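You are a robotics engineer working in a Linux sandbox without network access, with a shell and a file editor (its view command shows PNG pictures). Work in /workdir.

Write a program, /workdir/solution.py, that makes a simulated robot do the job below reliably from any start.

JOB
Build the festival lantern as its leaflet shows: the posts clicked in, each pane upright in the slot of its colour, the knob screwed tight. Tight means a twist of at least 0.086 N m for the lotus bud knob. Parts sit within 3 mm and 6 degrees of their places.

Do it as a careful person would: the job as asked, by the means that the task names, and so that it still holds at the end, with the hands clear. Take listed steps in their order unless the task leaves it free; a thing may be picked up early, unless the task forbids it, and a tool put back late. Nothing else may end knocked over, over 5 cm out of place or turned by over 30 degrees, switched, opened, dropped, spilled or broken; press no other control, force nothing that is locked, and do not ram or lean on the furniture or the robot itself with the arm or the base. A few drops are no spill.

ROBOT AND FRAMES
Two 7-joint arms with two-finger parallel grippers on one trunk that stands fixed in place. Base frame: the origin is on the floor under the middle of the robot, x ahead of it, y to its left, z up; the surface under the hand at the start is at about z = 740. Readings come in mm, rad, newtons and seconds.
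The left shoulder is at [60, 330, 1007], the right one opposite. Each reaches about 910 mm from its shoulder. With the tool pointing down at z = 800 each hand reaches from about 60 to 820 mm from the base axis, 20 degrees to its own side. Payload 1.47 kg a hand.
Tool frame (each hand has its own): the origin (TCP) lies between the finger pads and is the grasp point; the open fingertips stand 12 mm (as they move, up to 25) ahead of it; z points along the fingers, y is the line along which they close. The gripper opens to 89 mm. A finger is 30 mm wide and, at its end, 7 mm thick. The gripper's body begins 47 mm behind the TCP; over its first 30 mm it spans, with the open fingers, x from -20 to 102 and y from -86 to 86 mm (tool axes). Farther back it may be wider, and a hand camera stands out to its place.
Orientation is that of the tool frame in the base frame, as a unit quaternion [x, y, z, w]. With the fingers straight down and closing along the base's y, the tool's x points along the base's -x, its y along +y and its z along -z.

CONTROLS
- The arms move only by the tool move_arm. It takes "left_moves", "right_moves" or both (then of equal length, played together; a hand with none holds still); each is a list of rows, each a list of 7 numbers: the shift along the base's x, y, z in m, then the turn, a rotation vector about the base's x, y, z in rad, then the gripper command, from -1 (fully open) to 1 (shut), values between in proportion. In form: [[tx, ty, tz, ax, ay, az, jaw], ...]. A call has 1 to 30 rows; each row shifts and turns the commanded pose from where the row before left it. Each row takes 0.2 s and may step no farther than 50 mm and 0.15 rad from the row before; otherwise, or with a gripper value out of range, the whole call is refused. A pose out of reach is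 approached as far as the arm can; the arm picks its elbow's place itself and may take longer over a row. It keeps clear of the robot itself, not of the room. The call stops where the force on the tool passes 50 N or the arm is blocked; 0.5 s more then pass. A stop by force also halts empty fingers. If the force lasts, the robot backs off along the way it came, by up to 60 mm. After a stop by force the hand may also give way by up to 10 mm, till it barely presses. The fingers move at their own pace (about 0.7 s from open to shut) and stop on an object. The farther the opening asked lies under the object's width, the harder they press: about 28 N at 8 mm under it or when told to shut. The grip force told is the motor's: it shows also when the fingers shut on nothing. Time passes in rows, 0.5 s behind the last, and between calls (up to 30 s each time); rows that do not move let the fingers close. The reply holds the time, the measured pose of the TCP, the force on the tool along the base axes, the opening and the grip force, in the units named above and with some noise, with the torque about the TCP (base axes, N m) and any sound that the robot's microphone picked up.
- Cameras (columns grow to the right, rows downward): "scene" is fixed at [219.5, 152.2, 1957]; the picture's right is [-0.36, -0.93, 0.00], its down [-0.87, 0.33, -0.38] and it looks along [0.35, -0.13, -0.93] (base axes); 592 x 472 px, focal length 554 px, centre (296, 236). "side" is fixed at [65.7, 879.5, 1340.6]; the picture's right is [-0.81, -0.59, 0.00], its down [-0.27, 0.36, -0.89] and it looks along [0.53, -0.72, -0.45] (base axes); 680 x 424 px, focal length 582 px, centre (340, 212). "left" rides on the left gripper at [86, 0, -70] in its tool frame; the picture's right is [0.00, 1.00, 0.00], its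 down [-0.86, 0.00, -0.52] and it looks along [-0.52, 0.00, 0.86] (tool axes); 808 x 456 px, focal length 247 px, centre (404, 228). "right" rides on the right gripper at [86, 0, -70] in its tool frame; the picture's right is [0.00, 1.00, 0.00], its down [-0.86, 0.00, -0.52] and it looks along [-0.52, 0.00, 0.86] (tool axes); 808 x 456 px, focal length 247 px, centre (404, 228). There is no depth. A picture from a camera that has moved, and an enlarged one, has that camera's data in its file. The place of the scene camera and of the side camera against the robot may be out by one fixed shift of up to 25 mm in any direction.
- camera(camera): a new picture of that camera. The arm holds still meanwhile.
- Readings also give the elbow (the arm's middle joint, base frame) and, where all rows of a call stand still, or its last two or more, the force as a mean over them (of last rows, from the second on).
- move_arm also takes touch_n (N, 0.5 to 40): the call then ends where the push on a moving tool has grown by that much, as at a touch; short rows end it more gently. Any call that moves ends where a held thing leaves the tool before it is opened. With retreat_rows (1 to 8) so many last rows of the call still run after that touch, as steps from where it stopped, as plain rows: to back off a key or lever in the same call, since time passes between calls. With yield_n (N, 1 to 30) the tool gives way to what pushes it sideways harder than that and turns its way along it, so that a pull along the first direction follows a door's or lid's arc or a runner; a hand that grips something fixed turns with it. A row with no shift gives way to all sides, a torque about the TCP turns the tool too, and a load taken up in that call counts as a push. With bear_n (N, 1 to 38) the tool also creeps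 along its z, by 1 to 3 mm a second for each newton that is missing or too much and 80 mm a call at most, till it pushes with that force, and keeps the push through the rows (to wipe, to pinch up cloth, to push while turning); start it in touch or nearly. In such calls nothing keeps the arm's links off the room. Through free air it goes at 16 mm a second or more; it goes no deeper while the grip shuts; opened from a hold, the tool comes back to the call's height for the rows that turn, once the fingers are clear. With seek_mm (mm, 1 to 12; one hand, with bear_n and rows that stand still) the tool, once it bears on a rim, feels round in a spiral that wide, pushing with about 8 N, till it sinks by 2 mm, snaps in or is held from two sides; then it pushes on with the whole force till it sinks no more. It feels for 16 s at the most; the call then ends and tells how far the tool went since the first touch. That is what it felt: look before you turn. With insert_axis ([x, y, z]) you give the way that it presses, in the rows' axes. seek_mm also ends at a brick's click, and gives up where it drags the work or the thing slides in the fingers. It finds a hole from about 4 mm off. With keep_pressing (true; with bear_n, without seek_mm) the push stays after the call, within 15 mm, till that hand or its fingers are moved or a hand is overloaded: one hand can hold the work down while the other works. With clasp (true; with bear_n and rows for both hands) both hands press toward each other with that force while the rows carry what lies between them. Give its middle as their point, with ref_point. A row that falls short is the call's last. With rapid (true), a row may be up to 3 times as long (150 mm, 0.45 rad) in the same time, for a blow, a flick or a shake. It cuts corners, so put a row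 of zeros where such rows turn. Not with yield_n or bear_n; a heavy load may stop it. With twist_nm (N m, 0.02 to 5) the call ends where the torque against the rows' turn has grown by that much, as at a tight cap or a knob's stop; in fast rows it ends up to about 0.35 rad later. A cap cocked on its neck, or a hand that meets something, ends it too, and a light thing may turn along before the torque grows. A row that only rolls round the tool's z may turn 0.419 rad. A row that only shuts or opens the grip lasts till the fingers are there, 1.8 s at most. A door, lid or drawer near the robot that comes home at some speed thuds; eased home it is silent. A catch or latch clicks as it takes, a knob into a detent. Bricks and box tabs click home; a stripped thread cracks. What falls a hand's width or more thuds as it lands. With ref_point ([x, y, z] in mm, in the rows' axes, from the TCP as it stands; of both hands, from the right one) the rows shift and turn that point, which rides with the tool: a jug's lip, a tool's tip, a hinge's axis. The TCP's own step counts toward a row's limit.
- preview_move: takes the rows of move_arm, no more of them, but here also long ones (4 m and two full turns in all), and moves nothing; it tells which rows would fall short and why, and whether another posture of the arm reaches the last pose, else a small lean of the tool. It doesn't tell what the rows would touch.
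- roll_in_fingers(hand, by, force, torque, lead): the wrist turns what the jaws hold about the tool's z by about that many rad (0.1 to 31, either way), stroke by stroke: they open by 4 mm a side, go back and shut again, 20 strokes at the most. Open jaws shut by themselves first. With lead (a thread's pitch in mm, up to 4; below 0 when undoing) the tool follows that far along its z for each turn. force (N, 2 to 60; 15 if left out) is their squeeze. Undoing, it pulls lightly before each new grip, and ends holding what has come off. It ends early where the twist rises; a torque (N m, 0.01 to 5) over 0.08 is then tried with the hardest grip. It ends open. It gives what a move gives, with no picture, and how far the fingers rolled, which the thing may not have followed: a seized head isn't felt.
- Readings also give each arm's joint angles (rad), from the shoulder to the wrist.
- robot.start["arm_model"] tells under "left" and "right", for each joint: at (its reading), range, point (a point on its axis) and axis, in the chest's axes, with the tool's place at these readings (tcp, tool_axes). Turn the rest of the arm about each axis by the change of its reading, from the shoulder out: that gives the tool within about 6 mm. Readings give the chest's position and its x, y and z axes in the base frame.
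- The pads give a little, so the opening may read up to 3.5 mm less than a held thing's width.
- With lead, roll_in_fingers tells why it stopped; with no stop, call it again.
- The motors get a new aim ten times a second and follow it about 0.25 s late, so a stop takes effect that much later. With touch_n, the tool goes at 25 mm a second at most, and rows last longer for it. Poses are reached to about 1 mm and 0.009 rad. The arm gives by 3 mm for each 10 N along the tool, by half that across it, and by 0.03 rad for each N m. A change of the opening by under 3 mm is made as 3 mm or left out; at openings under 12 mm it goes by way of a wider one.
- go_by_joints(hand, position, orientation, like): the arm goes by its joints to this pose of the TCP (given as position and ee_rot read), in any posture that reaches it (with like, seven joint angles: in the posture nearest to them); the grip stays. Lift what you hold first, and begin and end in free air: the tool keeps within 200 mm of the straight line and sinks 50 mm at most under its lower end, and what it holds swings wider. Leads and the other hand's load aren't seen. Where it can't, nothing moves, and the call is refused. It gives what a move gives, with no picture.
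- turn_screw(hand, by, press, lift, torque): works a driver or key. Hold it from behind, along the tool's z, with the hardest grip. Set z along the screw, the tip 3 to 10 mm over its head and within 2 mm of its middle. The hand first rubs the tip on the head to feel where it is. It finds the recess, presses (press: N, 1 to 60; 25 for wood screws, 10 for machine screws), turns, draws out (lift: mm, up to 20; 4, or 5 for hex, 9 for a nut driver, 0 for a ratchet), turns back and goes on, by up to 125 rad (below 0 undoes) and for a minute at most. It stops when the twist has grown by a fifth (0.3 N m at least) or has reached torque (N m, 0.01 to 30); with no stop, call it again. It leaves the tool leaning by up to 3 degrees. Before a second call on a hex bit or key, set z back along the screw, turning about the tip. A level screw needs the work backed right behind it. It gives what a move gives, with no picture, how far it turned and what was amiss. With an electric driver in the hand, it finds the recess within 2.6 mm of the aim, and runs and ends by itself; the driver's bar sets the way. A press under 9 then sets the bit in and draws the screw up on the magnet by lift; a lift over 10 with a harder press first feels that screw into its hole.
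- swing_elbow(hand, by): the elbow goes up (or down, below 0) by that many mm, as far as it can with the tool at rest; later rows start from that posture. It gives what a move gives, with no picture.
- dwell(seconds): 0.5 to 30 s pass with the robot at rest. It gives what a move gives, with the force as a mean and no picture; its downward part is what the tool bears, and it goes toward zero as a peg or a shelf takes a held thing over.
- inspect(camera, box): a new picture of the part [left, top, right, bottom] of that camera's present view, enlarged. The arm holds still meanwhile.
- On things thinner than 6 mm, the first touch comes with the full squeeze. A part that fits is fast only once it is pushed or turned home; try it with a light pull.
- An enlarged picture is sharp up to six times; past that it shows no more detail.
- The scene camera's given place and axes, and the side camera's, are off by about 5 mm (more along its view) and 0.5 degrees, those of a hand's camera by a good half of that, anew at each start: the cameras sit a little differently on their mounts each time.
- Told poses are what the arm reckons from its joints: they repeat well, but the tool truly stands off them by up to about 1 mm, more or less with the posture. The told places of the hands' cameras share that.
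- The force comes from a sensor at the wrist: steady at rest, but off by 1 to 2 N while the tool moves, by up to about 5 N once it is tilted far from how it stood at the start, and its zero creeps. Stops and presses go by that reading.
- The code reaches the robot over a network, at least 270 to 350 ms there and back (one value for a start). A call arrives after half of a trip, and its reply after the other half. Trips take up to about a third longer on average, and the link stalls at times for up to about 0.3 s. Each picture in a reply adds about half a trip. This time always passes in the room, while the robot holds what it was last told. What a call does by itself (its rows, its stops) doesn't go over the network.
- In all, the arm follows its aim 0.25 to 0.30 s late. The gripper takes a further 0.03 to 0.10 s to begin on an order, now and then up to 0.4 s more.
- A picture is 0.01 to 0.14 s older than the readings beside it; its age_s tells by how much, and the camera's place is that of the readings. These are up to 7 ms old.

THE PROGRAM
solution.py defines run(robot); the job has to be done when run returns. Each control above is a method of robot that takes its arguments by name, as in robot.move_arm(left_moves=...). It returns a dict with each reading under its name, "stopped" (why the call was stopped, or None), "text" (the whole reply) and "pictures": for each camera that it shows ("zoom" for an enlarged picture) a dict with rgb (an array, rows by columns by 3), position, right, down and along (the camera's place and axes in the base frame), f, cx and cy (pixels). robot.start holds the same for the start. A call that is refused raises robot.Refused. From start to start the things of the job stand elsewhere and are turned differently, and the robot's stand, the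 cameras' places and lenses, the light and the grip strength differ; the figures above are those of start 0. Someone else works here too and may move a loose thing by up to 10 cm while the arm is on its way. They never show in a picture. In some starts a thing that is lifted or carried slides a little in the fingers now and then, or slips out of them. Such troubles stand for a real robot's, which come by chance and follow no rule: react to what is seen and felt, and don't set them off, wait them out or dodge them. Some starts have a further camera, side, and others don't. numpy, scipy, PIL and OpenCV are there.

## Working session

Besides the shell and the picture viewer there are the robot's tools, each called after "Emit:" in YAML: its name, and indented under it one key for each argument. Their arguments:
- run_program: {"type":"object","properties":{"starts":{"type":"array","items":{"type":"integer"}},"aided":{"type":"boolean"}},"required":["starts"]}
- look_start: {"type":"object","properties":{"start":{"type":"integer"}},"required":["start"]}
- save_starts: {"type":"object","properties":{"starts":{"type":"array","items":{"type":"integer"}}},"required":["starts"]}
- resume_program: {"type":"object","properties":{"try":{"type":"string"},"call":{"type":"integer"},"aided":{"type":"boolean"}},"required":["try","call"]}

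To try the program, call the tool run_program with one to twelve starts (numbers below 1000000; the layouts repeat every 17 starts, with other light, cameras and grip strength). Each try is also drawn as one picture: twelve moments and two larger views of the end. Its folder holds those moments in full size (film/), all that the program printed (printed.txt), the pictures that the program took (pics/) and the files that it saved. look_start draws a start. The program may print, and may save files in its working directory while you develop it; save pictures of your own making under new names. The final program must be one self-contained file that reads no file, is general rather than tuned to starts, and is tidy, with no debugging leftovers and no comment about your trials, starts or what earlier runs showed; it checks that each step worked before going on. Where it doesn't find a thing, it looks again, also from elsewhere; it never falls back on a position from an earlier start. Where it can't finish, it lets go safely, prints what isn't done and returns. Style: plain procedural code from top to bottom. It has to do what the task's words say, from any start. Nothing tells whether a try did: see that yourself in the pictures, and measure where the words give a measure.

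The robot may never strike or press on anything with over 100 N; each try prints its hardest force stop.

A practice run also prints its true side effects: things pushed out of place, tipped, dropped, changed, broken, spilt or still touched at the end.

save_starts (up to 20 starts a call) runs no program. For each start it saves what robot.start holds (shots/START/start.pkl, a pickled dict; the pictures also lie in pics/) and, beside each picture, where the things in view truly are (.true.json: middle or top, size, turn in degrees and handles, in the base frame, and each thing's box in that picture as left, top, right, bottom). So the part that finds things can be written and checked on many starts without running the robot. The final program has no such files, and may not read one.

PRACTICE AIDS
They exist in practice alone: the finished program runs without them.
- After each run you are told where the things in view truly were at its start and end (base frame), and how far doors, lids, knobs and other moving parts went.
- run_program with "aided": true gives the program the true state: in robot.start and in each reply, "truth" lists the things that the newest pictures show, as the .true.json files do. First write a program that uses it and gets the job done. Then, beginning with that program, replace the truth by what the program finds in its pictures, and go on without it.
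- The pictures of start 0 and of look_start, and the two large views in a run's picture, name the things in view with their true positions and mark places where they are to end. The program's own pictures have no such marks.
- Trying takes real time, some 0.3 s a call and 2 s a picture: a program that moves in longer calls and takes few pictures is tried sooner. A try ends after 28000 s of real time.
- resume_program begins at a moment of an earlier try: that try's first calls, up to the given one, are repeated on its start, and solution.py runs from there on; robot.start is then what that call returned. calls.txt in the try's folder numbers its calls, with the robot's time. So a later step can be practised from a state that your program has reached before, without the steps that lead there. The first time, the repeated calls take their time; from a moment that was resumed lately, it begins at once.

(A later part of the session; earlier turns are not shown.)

```bash
cd /workdir && cat src/55_survey.py src/60_move.py
```

```text
# ---------------------------------------------------------------- the survey

BLOCK_HOLES = [(hole, LEVEL) for hole in grid((-40, 0, 40), (-20, 20), [5])]
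RACK_SLOTS = [(vec(0, 35 * k - 87.5, 6), LEVEL) for k in range(6)]
SOCKETS = [(corner, LEVEL) for corner in ring_of(POST_RING, PLATE)]
SLOTS = [(spin((60 * k + 30) * DEG) @ vec(SLOT_RING, 0, PLATE), spin((60 * k + 120) * DEG))
         for k in range(6)]


def fixed_cameras():
    return [camera for camera in ("scene", "side") if camera in STATE["mounts"]]


def loose_things():
    return [thing for thing in THINGS.values() if thing["host"] is None]


def list_things():
    for kind in ("leaflet", "base", "roof", "frame", "rack", "block", "drum", "lamp", "knob"):
        add_thing(kind, kind)
    for k, (hole, slot) in enumerate(zip(BLOCK_HOLES, RACK_SLOTS)):
        for kind, holder, seat in (("post", "block", hole), ("pane", "rack", slot)):
            thing = add_thing(f"{kind} {k + 1}", kind, seat, holder)
            thing["station"] = holder_station(holder, seat)


def lookouts():
    """Views to search in, one after the other: the fixed cameras, then the hands from above."""
    for camera in fixed_cameras():
        yield photo(camera)
    for hand in HANDS:
        park(hand)
    for camera in fixed_cameras():
        yield photo(camera)
    for hand in HANDS:
        for x, y in ((480, 120), (640, 120), (640, 400), (400, 400)):
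            if travel(hand, (vec(x, SIDE[hand] * y, 1090), tool_axes(0, 0.5))):
                yield photo(hand)
        park(hand)


def find_lost():
    """Searches for all that is lost, from one place after another."""
    views = lookouts()
    while any(thing["lost"] for thing in loose_things()):
        view = next(views, None)
        if view is None:
            return False
        for thing in loose_things():
            if thing["lost"] and not find_seated(thing, view["camera"]):
                find(thing, view)
    return True


def fit_seated(thing, station, views):
    """Fits a thing that should be at a station, and what carries it. False if it is not there."""
    seat, fold = seat_pose(station), thing["shape"]["fold"]
    turned = heading((seat[1].T @ thing["pose"][1])[:, 0])
    turned -= wrap(turned, 2 * math.pi / fold) if fold else 0
    set_pose(thing, (seat[0], seat[1] @ spin(turned)))
    thing.update(host=station["host"], station=station, lost=False)
    if thing["kind"] == "pane":
        find_lean(thing, views)
    thing["host"] = None
    fit(views, [resting(root_of(THINGS[station["host"]]), 2.0), in_holder(thing)])
    there = borne_out([thing], views)
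    thing.update(host=station["host"] if there else None, lost=not there)
    return there


def level_out(thing):
    """Sets a thing and its riders to the heights at which they must rest, if they are near them.
    The arm knows heights better than pictures tell them."""
    rest = seat_pose(thing["station"]) if thing["host"] else at_rest(thing, thing["pose"])
    drop = thing["pose"][0][2] - rest[0][2]
    if abs(drop) < 1.5:
        set_pose(thing, shifted(thing["pose"], -drop * UP))
    for rider in riders(thing["name"]):
        level_out(rider)


def find_seated(thing, camera):
    """Looks for a lost thing at the stations that it was last carried from and to."""
    for station in thing["stations"]:
        if station["host"] and not THINGS[station["host"]]["lost"]:
            set_pose(thing, seat_pose(station))
            view = photo(camera, room_round([thing], 40))
            if view and fit_seated(thing, station, [view]):
                return True
    return False


def share_in_sight(view, things):
    """How much of what the view could show of the things is not hidden by anything else."""
    clear = dict(view, grippers={}, balls=np.zeros((0, 4)), alone=True)
    return len(edges_in_sight(view, things, 9999)[0]) / max(
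        len(edges_in_sight(clear, things, 9999)[0]), 1) * in_picture(view, skin_of(things)).mean()


def refresh(reach=5.0, least=5.0):
    """Checks in the scene camera that the loose things in sight still are where they were."""
    view = photo("scene")
    for thing in loose_things():
        if thing["lost"] or share_in_sight(view, family(thing)) < 0.7:
            continue
        before = thing["pose"]
        if not settle_on(thing, view, [before], reach, 0.03):
            find(thing, view, middle_of(thing), 140)
        if norm(thing["pose"][0] - before[0]) < least:
            set_pose(thing, before)


def sight_base(camera):
    """The base's pose as a camera shows it, free in every way, with the weights of that pose."""
    base = THINGS["base"]
    start, view = base["pose"], photo(camera, room_round([base], 30))
    if view is None or share_in_sight(view, [base]) < 0.4:
        return []
    search(base, [view], 35, 0.1)
    found, best, sighting = base["pose"], 0.0, []
    for depth in span(8 if camera in HANDS else 24, 4 if camera in HANDS else 12):
        set_pose(base, shifted(found, depth * unit(found[0] - view["told"][0])))
        spread = fit([view], [(base, base["pose"][0], freedom([15] * 3, [1.0] * 3))],
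                     (3, 2.5, 1.5, 1.0, 0.7, 0.7, 0.7))
        spread += np.linalg.inv(freedom([0.4] * 3, [0.1] * 3))
        share = evidence([base], [view])[0]
        if share > best and borne_out([base], [view]):
            best, sighting = share, [(view, compose(invert(eye_of(view)), base["pose"]),
                                      np.linalg.cholesky(np.linalg.inv(spread)).T)]
    set_pose(base, start)
    return sighting


def solve_mounts(sightings):
    """Sets how each camera really sits, so that all sightings agree on one base on the table."""
    cameras, base = list(STATE["mounts"]), THINGS["base"]
    slack = np.concatenate([[3 if camera in HANDS else 15] * 3 + [0.4 * DEG] * 3
                            for camera in cameras])

    def unpack(numbers):
        mounts = {camera: (six[:3], turn(six[3:]))
                  for camera, six in zip(cameras, (numbers[3:] * slack).reshape(-1, 6))}
        return (vec(*numbers[:2], TABLE), spin(numbers[2] * DEG)), mounts

    def misfits(numbers):
        (position, axes), mounts = unpack(numbers)
        rows = [numbers[3:]]
        for view, seen, weights in sightings:
            pose = compose(compose(view["told"], mounts[view["camera"]]), seen)
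            rows.append(weights @ np.r_[pose[0] - position, turn_of(pose[1] @ axes.T)])
        return np.concatenate(rows)

    first = np.r_[base["pose"][0][:2], heading(base["pose"][1][:, 0]) / DEG, 0 * slack]
    solution = least_squares(misfits, first, loss="soft_l1", f_scale=2)
    if (np.abs(solution.fun[len(slack):]).reshape(-1, 6).max(1) > 5).sum() > 2:
        return False
    pose, STATE["mounts"] = unpack(solution.x)
    shift = (pose[0] - base["pose"][0]) * (1, 1, 0)
    for thing in loose_things():
        set_pose(thing, shifted(thing["pose"], shift))
    set_pose(base, pose)
    return True


def calibrate():
    """Looks at the base with every camera, the hands' from several sides, to learn their mounts."""
    sightings = [sighting for camera in fixed_cameras() for sighting in sight_base(camera)]
    for hand in HANDS:
        toward = (THINGS["base"]["pose"][0] - shoulder(hand)) * (1, 1, 0)
        bearing, count = heading(toward), len(sightings)
        for lean, roll, height in ((0.1, 1.3, 205), (0.7, 0, 190), (0.1, -1.3, 205), (0, 0, 190)):
            spot = shoulder(hand) + unit(toward) * min(norm(toward) - 15, 640 + 120 * lean)
            axes = tool_axes(bearing, lean) @ spin(roll)
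            if travel(hand, (vec(*spot[:2], TABLE + height), axes)):
                sightings += sight_base(hand)
        park(hand)
        if len(sightings) < count + 3:
            return False
    return solve_mounts(sightings)


def read_colours():
    """Tells the panes' colours, and the colours of the base's slots."""
    panes, rack, base = of_kind("pane"), THINGS["rack"], THINGS["base"]
    views = [photo(camera, room_round(panes, 10)) for camera in fixed_cameras()]
    views = [view for view in views if view]
    settle_on(rack, views[0], [rack["pose"]], 8, 0.03)
    for pane in panes:
        find_lean(pane, views[:1])
    fit(views, [in_holder(pane) for pane in panes], (4, 2.5, 1.5, 1.0))
    bar = grid(range(-26, 27, 2), (-1, 0, 1), [118])
    for pane, colour in zip(panes, sort_colours([carry(p["pose"], bar) for p in panes], views)):
        pane["colour"] = colour
    view = photo("scene", room_round([base], 10))
    fit([view], [resting(base)])
    rails = grid(range(-24, 25, 2), (-5.2, 5.2), [11.8])
    patches = [carry(compose(base["pose"], slot), rails) for slot in SLOTS]
    STATE["slots"] = dict(zip(sort_colours(patches, [view]), SLOTS))


def in_holder(thing):
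    """A part that stands in a hole or slot with some play, as fit takes it."""
    along = 2.5 if thing["kind"] == "pane" else 0.7
    lean = (1.5, 0.3, 1.2) if thing["kind"] == "pane" else (2, 2, 0.01)
    return thing, thing["pose"][0], freedom([along, 0.7, 0.3], lean, thing["pose"][1])


def find_lean(pane, views):
    """Sets a pane's foot on the middle line of its slot and leans it as the views show it best."""
    foot, axes = seat_pose(pane["station"])
    along = np.clip((pane["pose"][0] - foot) @ axes[:, 0], -9, 9)
    foot, axes = foot + along * axes[:, 0], axes @ spin(0 if axes[:, 0] @ pane["pose"][1][:, 0] > 0
                                                        else math.pi)
    set_pose(pane, (foot, axes))
    turns = np.outer(span(8 * DEG, 0.5 * DEG), axes[:, 0])
    scores = sum(sweep(pane, view, np.zeros((1, 3)), turns, 1.0, 200, 250) for view in views)
    set_pose(pane, (foot, turn(turns[scores.argmax()]) @ axes))


def mean_leans(panes, take_views):
    """Leans the panes as three looks show them on average, for a free pane may be rocking."""
    ups = np.zeros((len(panes), 3))
    for _ in range(3):
        views = take_views()
        fit(views, [resting(THINGS["base"], 1.5)])
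        for up, pane in zip(ups, panes):
            find_lean(pane, views)
        fit(views, [resting(THINGS["base"], 0.1)] + [in_holder(pane) for pane in panes])
        ups += [pane["pose"][1][:, 2] for pane in panes]
    for up, pane in zip(ups, panes):
        foot, axes = pane["pose"]
        set_pose(pane, (foot, align(axes[:, 2], unit(up)) @ axes))
    level_out(THINGS["base"])


def look_over_panes():
    """Measures from right above the open lantern how its panes lean. False if it can't."""
    base = THINGS["base"]
    hand = min(HANDS, key=lambda hand: norm(tool_pose(hand)[0] - base["pose"][0]))
    axes = tool_axes(heading(base["pose"][0] - shoulder(hand)), 0.54)
    STATE["opening"][hand] = OPEN
    if not (park(other_hand(hand))
            and travel(hand, (base["pose"][0] + 340 * UP - axes @ vec(86, 0, -70), axes))):
        return False
    mean_leans(of_kind("pane"), lambda: [photo(hand, room_round(family(base), 10))])
    return True


def lean_of(thing):
    return math.acos(min(thing["pose"][1][2, 2], 1))


def survey():
    """Finds everything and learns how the cameras sit."""
    list_things()
    for _ in range(3):
        if not find_lost():
            return False
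        if calibrate():
            refresh(12, 0)
            read_colours()
            return True
        for thing in THINGS.values():
            thing["lost"] = True
    return False


# ---------------------------------------------------------------- moving

def is_gripped(hand, grip):
    """Whether the fingers press on something about as wide as the grip has it."""
    width = STATE[hand + "_width"]
    return STATE[hand + "_grasp_force"] > 3 and max(grip["width"] - 5, 1) < width < grip["width"] + 4


def still_holds(hand, grip):
    """Whether something still keeps the fingers from the opening asked."""
    return STATE["opening"][hand] + 1.2 < STATE[hand + "_width"] < grip["width"] + 4


def note(reply):
    """Takes in a reply's readings; what a hand holds goes along with it, unless it slipped out."""
    STATE.update({key: value for key, value in reply.items() if key != "pictures"})
    for hand in HANDS:
        for thing in riders(hand):
            set_pose(thing, compose(tool_pose(hand), thing["in hand"]))
            if not still_holds(hand, thing["grip"]):
                thing.update(host=None, lost=True)


def force_on(hand):
    return vec(*STATE[hand + "_contact_force"])


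def play(hand, poses, **options):
    """Leads the hand's aim through the poses, a row for each. False if it was stopped."""
    jaw = float(np.clip(1 - 2 * STATE["opening"][hand] / OPEN, -1, 1))
    for first in range(0, len(poses), 30):
        rows = []
        for position, axes in poses[first:first + 30]:
            aim = STATE["aim"][hand]
            rows.append([*((position - aim[0]) / 1000).tolist(),
                         *turn_of(axes @ aim[1].T).round(6).tolist(), jaw])
            STATE["aim"][hand] = position, axes
        note(STATE["robot"].move_arm(**{hand + "_moves": rows}, **options))
        if STATE["stopped"]:
            STATE["aim"][hand] = tool_pose(hand)
            return False
    return True


def stand_still(hand, rows=1, **options):
    return play(hand, [STATE["aim"][hand]] * rows, **options)


def set_opening(hand, width):
    STATE["opening"][hand] = width
    stand_still(hand)


def straight(start, end, step=40.0):
    """Poses along the straight way between two poses that are turned much alike."""
    rotation = turn_of(end[1] @ start[1].T)
    count = int(max(norm(end[0] - start[0]) / step, norm(rotation) / 0.12)) + 1
    return [(start[0] + t * (end[0] - start[0]), turn(t * rotation) @ start[1])
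            for t in np.arange(1, count + 1) / count]


def swept(hand, start, end, step):
    """Poses between any two. The hand goes round the shoulder, and the tool's lean and roll
    change apart, so that neither shoulder nor wrist flips."""
    ends = []
    for pose in (start, end):
        bearing, lean, roll = split_axes(hand, pose)
        ends.append(np.r_[(pose[0] - shoulder(hand)) @ spin(bearing), bearing, lean, roll])
    change = ends[1] - ends[0]
    length = norm(change[:3]) + abs(change[3]) * max(norm(end[:2]) for end in ends)
    angle = abs(change[3] + change[7]) + norm(change[4:7]) * (1 + 0.5 * abs(change[3]))
    count = int(max(length, 330 * angle, 165 * abs(change[7])) / step) + 1
    return [(shoulder(hand) + spin(p[3]) @ p[:3], spin(p[3]) @ turn(p[4:7]) @ tool_axes(p[7]))
            for p in ends[0] + np.outer(np.arange(1, count + 1) / count, change)]


def go(hand, goal, **options):
    """A short straight move, steered by where the hand really is."""
    now, aim = tool_pose(hand), STATE["aim"][hand]
    end = aim[0] + goal[0] - now[0], goal[1] @ now[1].T @ aim[1]
    return play(hand, straight(aim, end), **options)


def off_goal(hand, goal):
    """How far the hand is from a pose, with its turn taken at an arm of 100 mm."""
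    now = tool_pose(hand)
    return max(norm(now[0] - goal[0]), 100 * norm(turn_of(now[1] @ goal[1].T)))


def eased(hand, goal):
    """A goal drawn a little toward the hand: the joints stick, so full corrections overshoot."""
    error = goal[0] - tool_pose(hand)[0]
    return shifted(goal, -np.clip(0.6 * error, -0.35, 0.35))


def go_exactly(hand, goal, within=0.8, **options):
    for _ in range(3):
        if off_goal(hand, goal) > within and not go(hand, eased(hand, goal), **options):
            return False
    return off_goal(hand, goal) < 3


def clearances(hand, tree, poses, width, load):
    """The room round hand, arm and load at each pose; far below zero where it is out of reach."""
    joints, strain = postures(hand, poses)
    if strain.max() > 1.03:
        return np.full(len(poses), -99.0)
    gaps = arm_gaps(tree, hand, joints)
    for k, pose in enumerate(poses):
        gaps[k] = min(gaps[k], hand_gap(tree, pose, width), *table_gaps(pose, width))
        if len(load):
            points = carry(pose, load)
            gaps[k] = min(gaps[k], load_gap(tree, points), points[:, 2].min() - TABLE)
    return gaps


def raised(hand, pose, height, by_leaning):
    """The pose lifted to a height and, to stay in reach there, drawn in or leant outward."""
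    pose = shifted(pose, max(height - pose[0][2], 0) * UP)
    outward = spin(split_axes(hand, pose)[0]) @ vec(1, 0, 0)
    options = [(pose[0], turn(0.08 * k * np.cross(outward, UP)) @ pose[1]) if by_leaning
               else shifted(pose, -15 * k * outward) for k in range(12)]
    return options[np.argmin(np.maximum(postures(hand, options)[1], 0.85))]


def plan_route(hand, goal):
    """The poses to pass on a clear way to the goal, the lowest such way; None without one."""
    start = tool_pose(hand)
    held = [member for thing in riders(hand) for member in family(thing)]
    load = carry(invert(start), skin_of(held))
    load, tree = load[thinned(len(load), 500)], obstacles(hand, held)
    width = STATE[hand + "_width"] if held else STATE["opening"][hand]
    at_ends = [max(clearances(hand, tree, [pose], width, load)[0], 1) for pose in (start, goal)]
    lowest, best = min(start[0][2], goal[0][2]), (0.0, None)
    for height, by_leaning in [(0, False), *itertools.product(range(860, 1200, 45), (False, True))]:
        if 0 < height < lowest + 15:
            continue
        stops = [raised(hand, pose, height, by_leaning) for pose in (start, goal) if height]
        stops = [start, *stops, goal]
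        poses = [pose for a, b in zip(stops, stops[1:]) for pose in swept(hand, a, b, 14)]
        positions = np.array([pose[0] for pose in poses])
        wanted = np.min([0.75 * gap + 0.12 * norm(positions - end[0])
                         for gap, end in zip(at_ends, (start, goal))], axis=0).clip(max=22)
        share = (clearances(hand, tree, poses, width, load) / wanted).min()
        if share >= 1:
            return stops[1:]
        best = max(best, (share, stops[1:]), key=lambda pair: pair[0])
    return best[1] if best[0] > 0.4 else None


def follow_route(hand, goal):
    """Takes the hand to a pose by a clear way. False if it did not get there."""
    stops = plan_route(hand, goal)
    if stops is None:
        return False
    poses = []
    for start, end in zip([STATE["aim"][hand]] + stops, stops):
        poses += swept(hand, start, end, 40) + [end]
    if not play(hand, poses):
        return False
    if off_goal(hand, goal) > 4:
        STATE["aim"][hand] = tool_pose(hand)
    return go_exactly(hand, goal, 1.5)


def parking_pose(hand):
    return vec(420, SIDE[hand] * 700, 1040), tool_axes(SIDE[hand] * 0.8)


def drift(hand):
    """How far each joint is from the elbow-up posture that the plans count on."""
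    return np.abs(postures(hand, [tool_pose(hand)])[0][0] - STATE[hand + "_joint angles"])


def is_wound_up(hand):
    """Whether shoulder or wrist have turned over, or the wrist is so straight that it may."""
    off = drift(hand)
    return off[0] > 0.9 or off[4] > 1.2 or STATE[hand + "_joint angles"][5] < 0.3


def park(hand):
    """Takes the hand out of the way of the other and of the cameras, and unwinds its arm."""
    goal = parking_pose(hand)
    if off_goal(hand, goal) > 10 and not follow_route(hand, goal) and STATE["stopped"]:
        return False
    if norm(tool_pose(hand)[0] - goal[0]) < 200 and (drift(hand).max() > 0.4
                                                     or off_goal(hand, goal) > 10):
        go_by_joints(hand, goal)
    return off_goal(hand, goal) < 10


def travel(hand, goal):
    """Takes the hand to a pose, by way of its parking place where the arm must be unwound."""
    if not riders(hand) and norm(goal[0] - tool_pose(hand)[0]) > 100 and is_wound_up(hand):
        park(hand)
    if follow_route(hand, goal):
        return True
    return (not STATE["stopped"] and is_wound_up(hand) and park(hand)
            and follow_route(hand, goal))


def go_by_joints(hand, goal):
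    """Brings the arm to a pose in free air, in the elbow-up posture."""
    like = postures(hand, [goal])[0][0]
    try:
        note(STATE["robot"].go_by_joints(
            hand=hand, position=goal[0].tolist(), like=like.tolist(),
            orientation=Rotation.from_matrix(goal[1]).as_quat().tolist()))
    except STATE["robot"].Refused:
        return False
    STATE["aim"][hand] = tool_pose(hand)
    return off_goal(hand, goal) < 10


def take_stock(robot):
    """Sets up the state from the robot's start."""
    STATE.clear()
    THINGS.clear()
    draw_shapes()
    note(robot.start)
    read_arm_model(robot.start)
    STATE.update({"robot": robot, "gains": {}, "opening": dict.fromkeys(HANDS, OPEN),
                  "aim": {hand: tool_pose(hand) for hand in HANDS},
                  "mounts": dict.fromkeys(robot.start["pictures"], ORIGIN)})
    STATE["first views"] = {camera: make_view(camera, picture)
                            for camera, picture in robot.start["pictures"].items()}
```

```bash
cd /workdir && cat src/70_plan.py src/90_job.py
```

```text
# ---------------------------------------------------------------- choosing grips

BACK = 65.0   # how far behind its grip the hand waits and looks

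# Where round parts are held: the width there, the height, the lowest that the fingers may come,
# how deep and how far aside the part lies on the pads, a cost, and the tilts of the tool.
ROUND_GRIPS = {
    "lamp": [(30, 22, 10.5, (22, 13), 0, 0.0, (45, 35, 55, 65, 75, 90)),
             (12, 81, 59, (10,), 0, 3.5, (45, 55, 65))],
    "drum": [(54, 27, 4, (22, 13), 0, 0.0, (0, 20, 35, 50, 62, 72, 90)),
             (54, 46, 4, (7,), 0, 1.0, (30, 35, 40, 45, 50, 58, 65)),
             (14, 55, 51, (3,), -12, 3.0, (40, 45, 50, 58, 65))],
    "post": [(12, 115, 60, (22,), 0, 0.0, (0, 15, 30, 45, 90))],
    "frame": [(32, 18, 9, (22, 13), 0, 0.0, (0, 15, 30, 45, 60))],
    "roof": [(36, 36, 30.5, (22, 13), 0, 0.0, (0, 15, 30, 45, 60))],
}
# The tilts at which the knob is taken where it lies; the first and last can stand it up.
KNOB_TILTS = (-30, 90, -90, 75, -75, 105, -105, -60, 120, -120, -45, 135, 60)


def make_grip(point, yaw, tilt, deep, aside, width, cost):
    """A grip that has a point of the thing on the pads, so deep behind their ends and so aside."""
    axes = tool_axes(yaw * DEG, tilt * DEG)
    return {"pose": (point - axes @ vec(aside, 0, fingertip(width) - deep), axes), "tilt": tilt,
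            "width": width, "opening": width + (12 if width < 10 else 15), "cost": cost}


def grips_of(kind):
    """The ways to hold a kind of thing, in its own frame, the surest first."""
    grips = []
    if kind == "base":
        for tilt in (0, 30, -30, 45, -45):
            lowest = PLATE + 3 + 15 * math.sin(abs(tilt) * DEG)
            point = carry(SLOTS[0], vec(0, 0, lowest - PLATE))
            grips.append(make_grip(point, 120, tilt, 0, 0, 14.8, abs(tilt) / 100))
    elif kind == "pane":
        for tilt in (0, 15, -15, 30, -30):
            grips.append(make_grip(vec(0, 0, 106), 0, tilt, 17, 0, 5, abs(tilt) / 40))
        grips.append(dict(make_grip(vec(0, 0, 109), 0, 0, 8, 0, 5, 0.9), opening=12.3))
        for tilt, deep in ((20, 15), (35, 15), (50, 15), (65, 12), (90, 1.5)):
            grips.append(make_grip(vec(0, 0, 98), 90, tilt, deep, 0, 59, 0.6 + tilt / 100))
    elif kind == "knob":
        grips.append(make_grip(20 * UP, 0, 0, 16, 0, 26.6, 0))
        for k, tilt in enumerate(KNOB_TILTS):
            lean = abs(90 - abs(tilt)) * DEG
            deep = 11.1 / (math.sin(lean) + math.cos(lean))
            aside = np.sign(tilt * (90 - abs(tilt))) * (15 - deep)
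            grips.append(make_grip(18.4 * UP, 0, tilt, deep, aside, 26.6, 0.1 + 0.03 * k))
    else:
        yaws = (0, 20, 40) if SHAPES[kind]["fold"] else (0,)
        for width, height, lowest, depths, aside, cost, tilts in ROUND_GRIPS[kind]:
            for tilt, yaw, deep in itertools.product(tilts, yaws, depths):
                if tilt < 40 and deep < depths[0]:
                    continue
                deep = min(deep, width / 2 - 1.5) if tilt == 90 else deep
                floor = lowest + deep * math.cos(tilt * DEG) + (15 + aside) * math.sin(tilt * DEG)
                grips.append(make_grip(max(height, floor) * UP, yaw, tilt, deep, aside, width,
                                       cost + 0.15 * tilts.index(tilt) + 5 / deep))
    return sorted(grips, key=lambda grip: grip["cost"])


def backed(tool, distance=BACK):
    return shifted(tool, -distance * tool[1][:, 2])


def best_stance(hand, tree, thing, pose, rise, grip, angles=None):
    """The easiest way to have this grip on a thing at a pose, which may be any of those that look
    alike: its cost and that turn of the thing. There must be room to rise and to back off."""
    fold, near, tools = thing["shape"]["fold"] or 96, [], []
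    for angle in angles or np.arange(fold) * 2 * math.pi / fold:
        tool = compose((pose[0], pose[1] @ spin(angle)), grip["pose"])
        if tool[1][2, 2] < 0.1 and norm(carry(tool, vec(0, 0, -247)) - shoulder(hand)) < 735:
            tips, body = table_gaps(tool, grip["width"])
            near += [(angle, tool)] * bool(tips > 1 and body > 8)
    for angle, tool in (near[k] for k in thinned(len(near), 30)):
        _, lean, roll = split_axes(hand, tool)
        cost = 0.15 * abs(roll) + 0.8 * abs(lean[0]) + 1.5 * max(lean[1], 0)
        if lean[1] < 0.65 and abs(lean[0]) < 1.0:
            tools.append((cost, angle, [tool, shifted(tool, rise * UP), backed(tool)]))
    if not tools:
        return math.inf, 0.0
    joints, strain = postures(hand, [pose for _, _, poses in tools for pose in poses])
    strain, best = strain.reshape(-1, 3).max(1), (math.inf, 0.0)
    costs = np.array([cost for cost, _, _ in tools]) + 1.5 * strain ** 3
    for k in np.argsort(costs):
        if strain[k] > 1 or costs[k] >= best[0]:
            continue
        tool, risen, behind_it = tools[k][2]
        arm = arm_gaps(tree, hand, joints[3 * k:3 * k + 3]).min()
        gap = hand_gap(tree, tool, grip["opening"]) if arm > 4 else 0
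        if gap > 1.5:
            gap = min(gap, hand_gap(tree, risen, grip["width"]) if rise else gap,
                      *(hand_gap(tree, backed(tool, back), grip["opening"]) for back in (30, BACK)))
        if gap > 1.5:
            cost = costs[k] + 0.12 * max(8 - gap, 0) + 0.05 * max(25 - arm, 0)
            best = min(best, (cost, tools[k][1]))
    return best


def best_hop(thing, start, end, known):
    """The cheapest hand and grip that serve at two stations: (cost, hand, grip, turn, turn)."""
    best = (math.inf,)
    for (g, grip), hand in itertools.product(enumerate(grips_of(thing["kind"])), HANDS):
        cost, turns = grip["cost"] + 0.8 * thing["failures"].count((hand, grip["cost"])), []
        for station in (start, end):
            key = id(station), hand, g
            if cost >= best[0] or abs(grip["tilt"]) > station["steepest"]:
                break
            if hand not in known:
                known[hand] = obstacles(hand, family(thing), parked=True)
            if key not in known:
                known[key] = best_stance(hand, known[hand], thing, seat_pose(station),
                                         station["rise"], grip)
            cost += known[key][0]
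            turns.append(known[key][1])
        if len(turns) == 2 and cost < best[0]:
            best = cost, hand, grip, *turns
    return best


def free_spots(hand, thing):
    """Two clear spots of the table in easy reach of the hand, away from where the lantern grows."""
    skin = skin_of(known_things(family(thing)))
    spots = grid(range(300, 720, 15), range(-555, 556, 15))
    room = np.minimum(cKDTree(skin[:, :2]).query(spots)[0], norm(spots - SITE[:2]) - 150)
    merit = ((room - thing["shape"]["radius"]).clip(max=110)
             - 0.4 * np.abs(norm(spots - shoulder(hand)[:2]) - 480)
             - 0.1 * np.abs(spots[:, 1] - shoulder(hand)[1]))
    first = spots[merit.argmax()]
    second = spots[(merit - 1000 * (norm(spots - first) < 130)).argmax()]
    return [spot for spot in (first, second)
            if room[(spots == spot).all(1)] > thing["shape"]["radius"] + 15]


def make_station(host, seat, entry, rise, size, short=1.5, foot=0.0, steepest=180):
    """A seat on a host. A part meets it at the height entry and is clear of all at rise. Its own
    mouth is foot over its origin; size is half the joint's width. A touch that comes short of the
    seat by less than short counts as being in. steepest limits the tilt of the grip."""
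    return {"host": host, "seat": seat, "entry": entry, "rise": rise, "size": size, "foot": foot,
            "mouth": entry + foot, "short": short, "steepest": steepest, "poor views": []}


def table_station(pose):
    """A place on the table; a thing is lowered there till it or a finger touches."""
    return make_station(None, pose, 0, 30, 0, 30.0)


def holder_station(holder, seat):
    return make_station(holder, seat, 16.5, 28, 42 if holder == "rack" else 20, 2.0)


def seat_pose(station):
    if station["host"] is None:
        return station["seat"]
    return compose(THINGS[station["host"]]["pose"], station["seat"])


def way_stations(thing):
    """Places where a thing may be put down, to be taken again by another grip."""
    if thing["kind"] in ("pane", "post"):
        holder, seats = ("rack", RACK_SLOTS) if thing["kind"] == "pane" else ("block", BLOCK_HOLES)
        taken = [rider["pose"][0] for rider in riders(holder)]
        return [holder_station(holder, seat) for seat in seats
                if all(norm(carry(THINGS[holder]["pose"], seat[0]) - p) > 15 for p in taken)]
    stations = []
    for hand, (position, axes) in itertools.product(HANDS, resting_poses(thing["kind"])):
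        for spot in free_spots(hand, thing):
            bearing = heading(spot - shoulder(hand)[:2])
            for yaw in (0,) if is_upright((position, axes)) else (1.8, -1.8):
                height = position[2] + 5 * is_upright((position, axes))
                stations.append(table_station((vec(*spot, height), spin(bearing + yaw) @ axes)))
    return stations


def plan_move(thing, goals):
    """The first hop of the cheapest way to one of the goals: (station, hand, grip, turn, turn)."""
    here, known = make_station(None, thing["pose"], 0, rise_of(thing), 0), {}

    def onward(start, hops):
        """The cost of the best way on from a station in so many hops, with its first hop."""
        best = math.inf, None
        for station in goals if hops == 1 else stations:
            cost, *hop = best_hop(thing, start, station, known)
            if hops > 1 and cost < best[0]:
                cost += 1.5 + onward(station, hops - 1)[0]
            if cost < best[0]:
                best = cost, (station, *hop)
        return best

    best = onward(here, 1)
    if best[0] > 4:
        stations = way_stations(thing)
        best = min(best, onward(here, 2), key=lambda way: way[0])
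        if best[0] > 7:
            best = min(best, onward(here, 3), key=lambda way: way[0])
    return best[1]


def plan_slide(thing, spot):
    """The hand, grip and turn with which a thing is best slid to a spot, unturned."""
    best, way = (math.inf, None, None, 0.0), straight(thing["pose"], (spot, thing["pose"][1]), 70)
    for hand in HANDS:
        tree = obstacles(hand, family(thing), parked=True)
        whole = obstacles(hand, parked=True)
        for grip, angle in itertools.product(grips_of(thing["kind"]), np.arange(6) * 60 * DEG):
            cost = grip["cost"] + best_stance(hand, whole, thing, thing["pose"], 0, grip, [angle])[0]
            if cost < best[0]:
                cost += max(best_stance(hand, tree, thing, pose, 0, grip, [angle])[0] for pose in way)
            if cost < best[0]:
                best = cost, hand, grip, angle
    return best[1:]


def rise_of(thing):
    """How far a thing must be drawn straight up to be free."""
    return thing["station"]["rise"] if thing["host"] else 12


# ---------------------------------------------------------------- the job

def put_back(thing, start):
    """Frees the hand of a thing that could not be put where it should go."""
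    hand = thing["host"]
    for station in [start] * (start["host"] is None) + way_stations(thing)[:3]:
        if thing["host"] == hand and put(thing, station, 0.0):
            release(thing, station, hand)
    return thing["host"] != hand


def bring(thing, goals, finish=None):
    """Brings a thing to one of the goals, by way of other places if it takes another grip.
    finish is what remains to be done there before the hand lets go."""
    for _ in range(10):
        refresh()
        if not find_lost():
            return False
        if not finish and any(sits_at(thing, goal) for goal in goals):
            return True
        hop = plan_move(thing, goals)
        if hop is None:
            return False
        station, hand, grip, angle, end_angle = hop
        start = thing["station"] if thing["host"] else table_station(thing["pose"])
        thing["stations"] = [start, station]
        if take(thing, hand, grip, angle) and put(thing, station, end_angle):
            arrived = any(station is goal for goal in goals)
            finished = arrived and finish is not None and finish(thing, station)
            if release(thing, station, hand) and arrived and not finish or finished:
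                return True
        else:
            thing["failures"].append((hand, grip["cost"]))
            if thing["host"] == hand and not put_back(thing, start):
                return False
    return False


def slide_base():
    """Draws the base along the table to where both hands reach all round it."""
    base = THINGS["base"]
    for _ in range(4):
        refresh()
        start = base["pose"][0]
        if max(norm((start - shoulder(hand))[:2]) for hand in HANDS) < 590:
            return True
        others = cKDTree(skin_of(known_things(family(base)))[:, :2])
        spots = SITE + grid(span(100, 10), span(60, 10), [0])
        way = start + np.linspace(0.2, 1, 9)[:, None, None] * (spots - start)
        room = others.query(way[..., :2])[0] - 108
        far = np.max([norm((spots - shoulder(hand))[:, :2]) for hand in HANDS], axis=0)
        merit = (0.3 * room[-1].clip(max=50) - far.clip(min=560) - 0.1 * norm(spots - start)
                 - 1000 * (room.min(0) < min(6, others.query(start[:2])[0] - 109)))
        spot = spots[merit.argmax()]
        if norm(spot - start) < 12:
            return True
        hand, grip, angle = plan_slide(base, spot)
        if hand is None:
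            return False
        if grasp(base, hand, grip, angle):
            aim = STATE["aim"][hand]
            shift = (spot - base["pose"][0]) * (1, 1, 0) + 0.5 * UP
            play(hand, straight(aim, shifted(aim, shift), 10))
            let_go(hand, grip["opening"])
            set_pose(base, at_rest(base, base["pose"]))
            look_at(base, hand)
    return False


def stand_knob():
    knob = THINGS["knob"]
    spots = [station for station in way_stations(knob) if is_upright(station["seat"])]
    return bring(knob, spots)


def set_pane(pane, slot):
    """Brings a pane to its slot, and straightens it as long as it tips there."""
    for _ in range(5):
        if not bring(pane, [slot]):
            return False
        if lean_of(pane) < 3 * DEG:
            break
        straighten(pane)
    return True


def set_panes_upright(slots):
    """Straightens the panes till all stand plumb: one that leans would tip at the next jolt."""
    for _ in range(12):
        refresh()
        if not look_over_panes():
            continue
        pane = max(of_kind("pane"), key=lean_of)
        if lean_of(pane) < 1.1 * DEG:
            return True
        straighten(pane)
        if not set_pane(pane, slots[pane["colour"]]):
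            return False
    return look_over_panes() and max(map(lean_of, of_kind("pane"))) < 2.5 * DEG


def build():
    """The leaflet's steps in their order. Gives what is left undone."""
    if not survey():
        return "finding the parts"
    stand_knob()
    if not bring(THINGS["lamp"], [make_station("base", (PLATE * UP, LEVEL), 7.6, 26, 28)]):
        return "the lamp"
    if not bring(THINGS["drum"], [make_station("lamp", (38 * UP, LEVEL), 18, 72, 32, 2.5, foot=38)]):
        return "the shadow drum"
    slide_base()
    sockets = [make_station("base", socket, 13.6, 145, 20, 3.0, steepest=0) for socket in SOCKETS]
    sockets.sort(key=lambda socket: -norm(seat_pose(socket)[0] - shoulder("left")))
    for socket in sockets:
        post = min(of_kind("post"), key=lambda post: (post["host"] == "base",
                                                      norm(post["pose"][0] - shoulder("left"))))
        if not bring(post, [socket], press):
            return "the posts"
    slots = {colour: make_station("base", STATE["slots"][colour], 13.0, 148, 40)
             for colour in PANE_ORDER}
    for colour, slot in slots.items():
        if not set_pane(next(pane for pane in of_kind("pane") if pane["colour"] == colour), slot):
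            return f"the {colour} pane"
    if not set_panes_upright(slots):
        return "the panes"
    if not bring(THINGS["frame"], [make_station("base", (142 * UP, LEVEL), 12, 24, 95)]):
        return "the top frame"
    if not bring(THINGS["roof"], [make_station("frame", (10 * UP, LEVEL), 32, 60, 110, 2.5, foot=22)]):
        return "the roof"
    if not bring(THINGS["knob"], [make_station("roof", (44 * UP, LEVEL), 10, 25, 25, 7.7, steepest=0)],
                 screw):
        return "the knob"
    return None


def run(robot):
    take_stock(robot)
    for hand in HANDS:
        go_by_joints(hand, parking_pose(hand))
    undone = build()
    for hand in HANDS:
        park(hand)
    print("The lantern is built." if undone is None else f"Not done: {undone} and what follows.")
```

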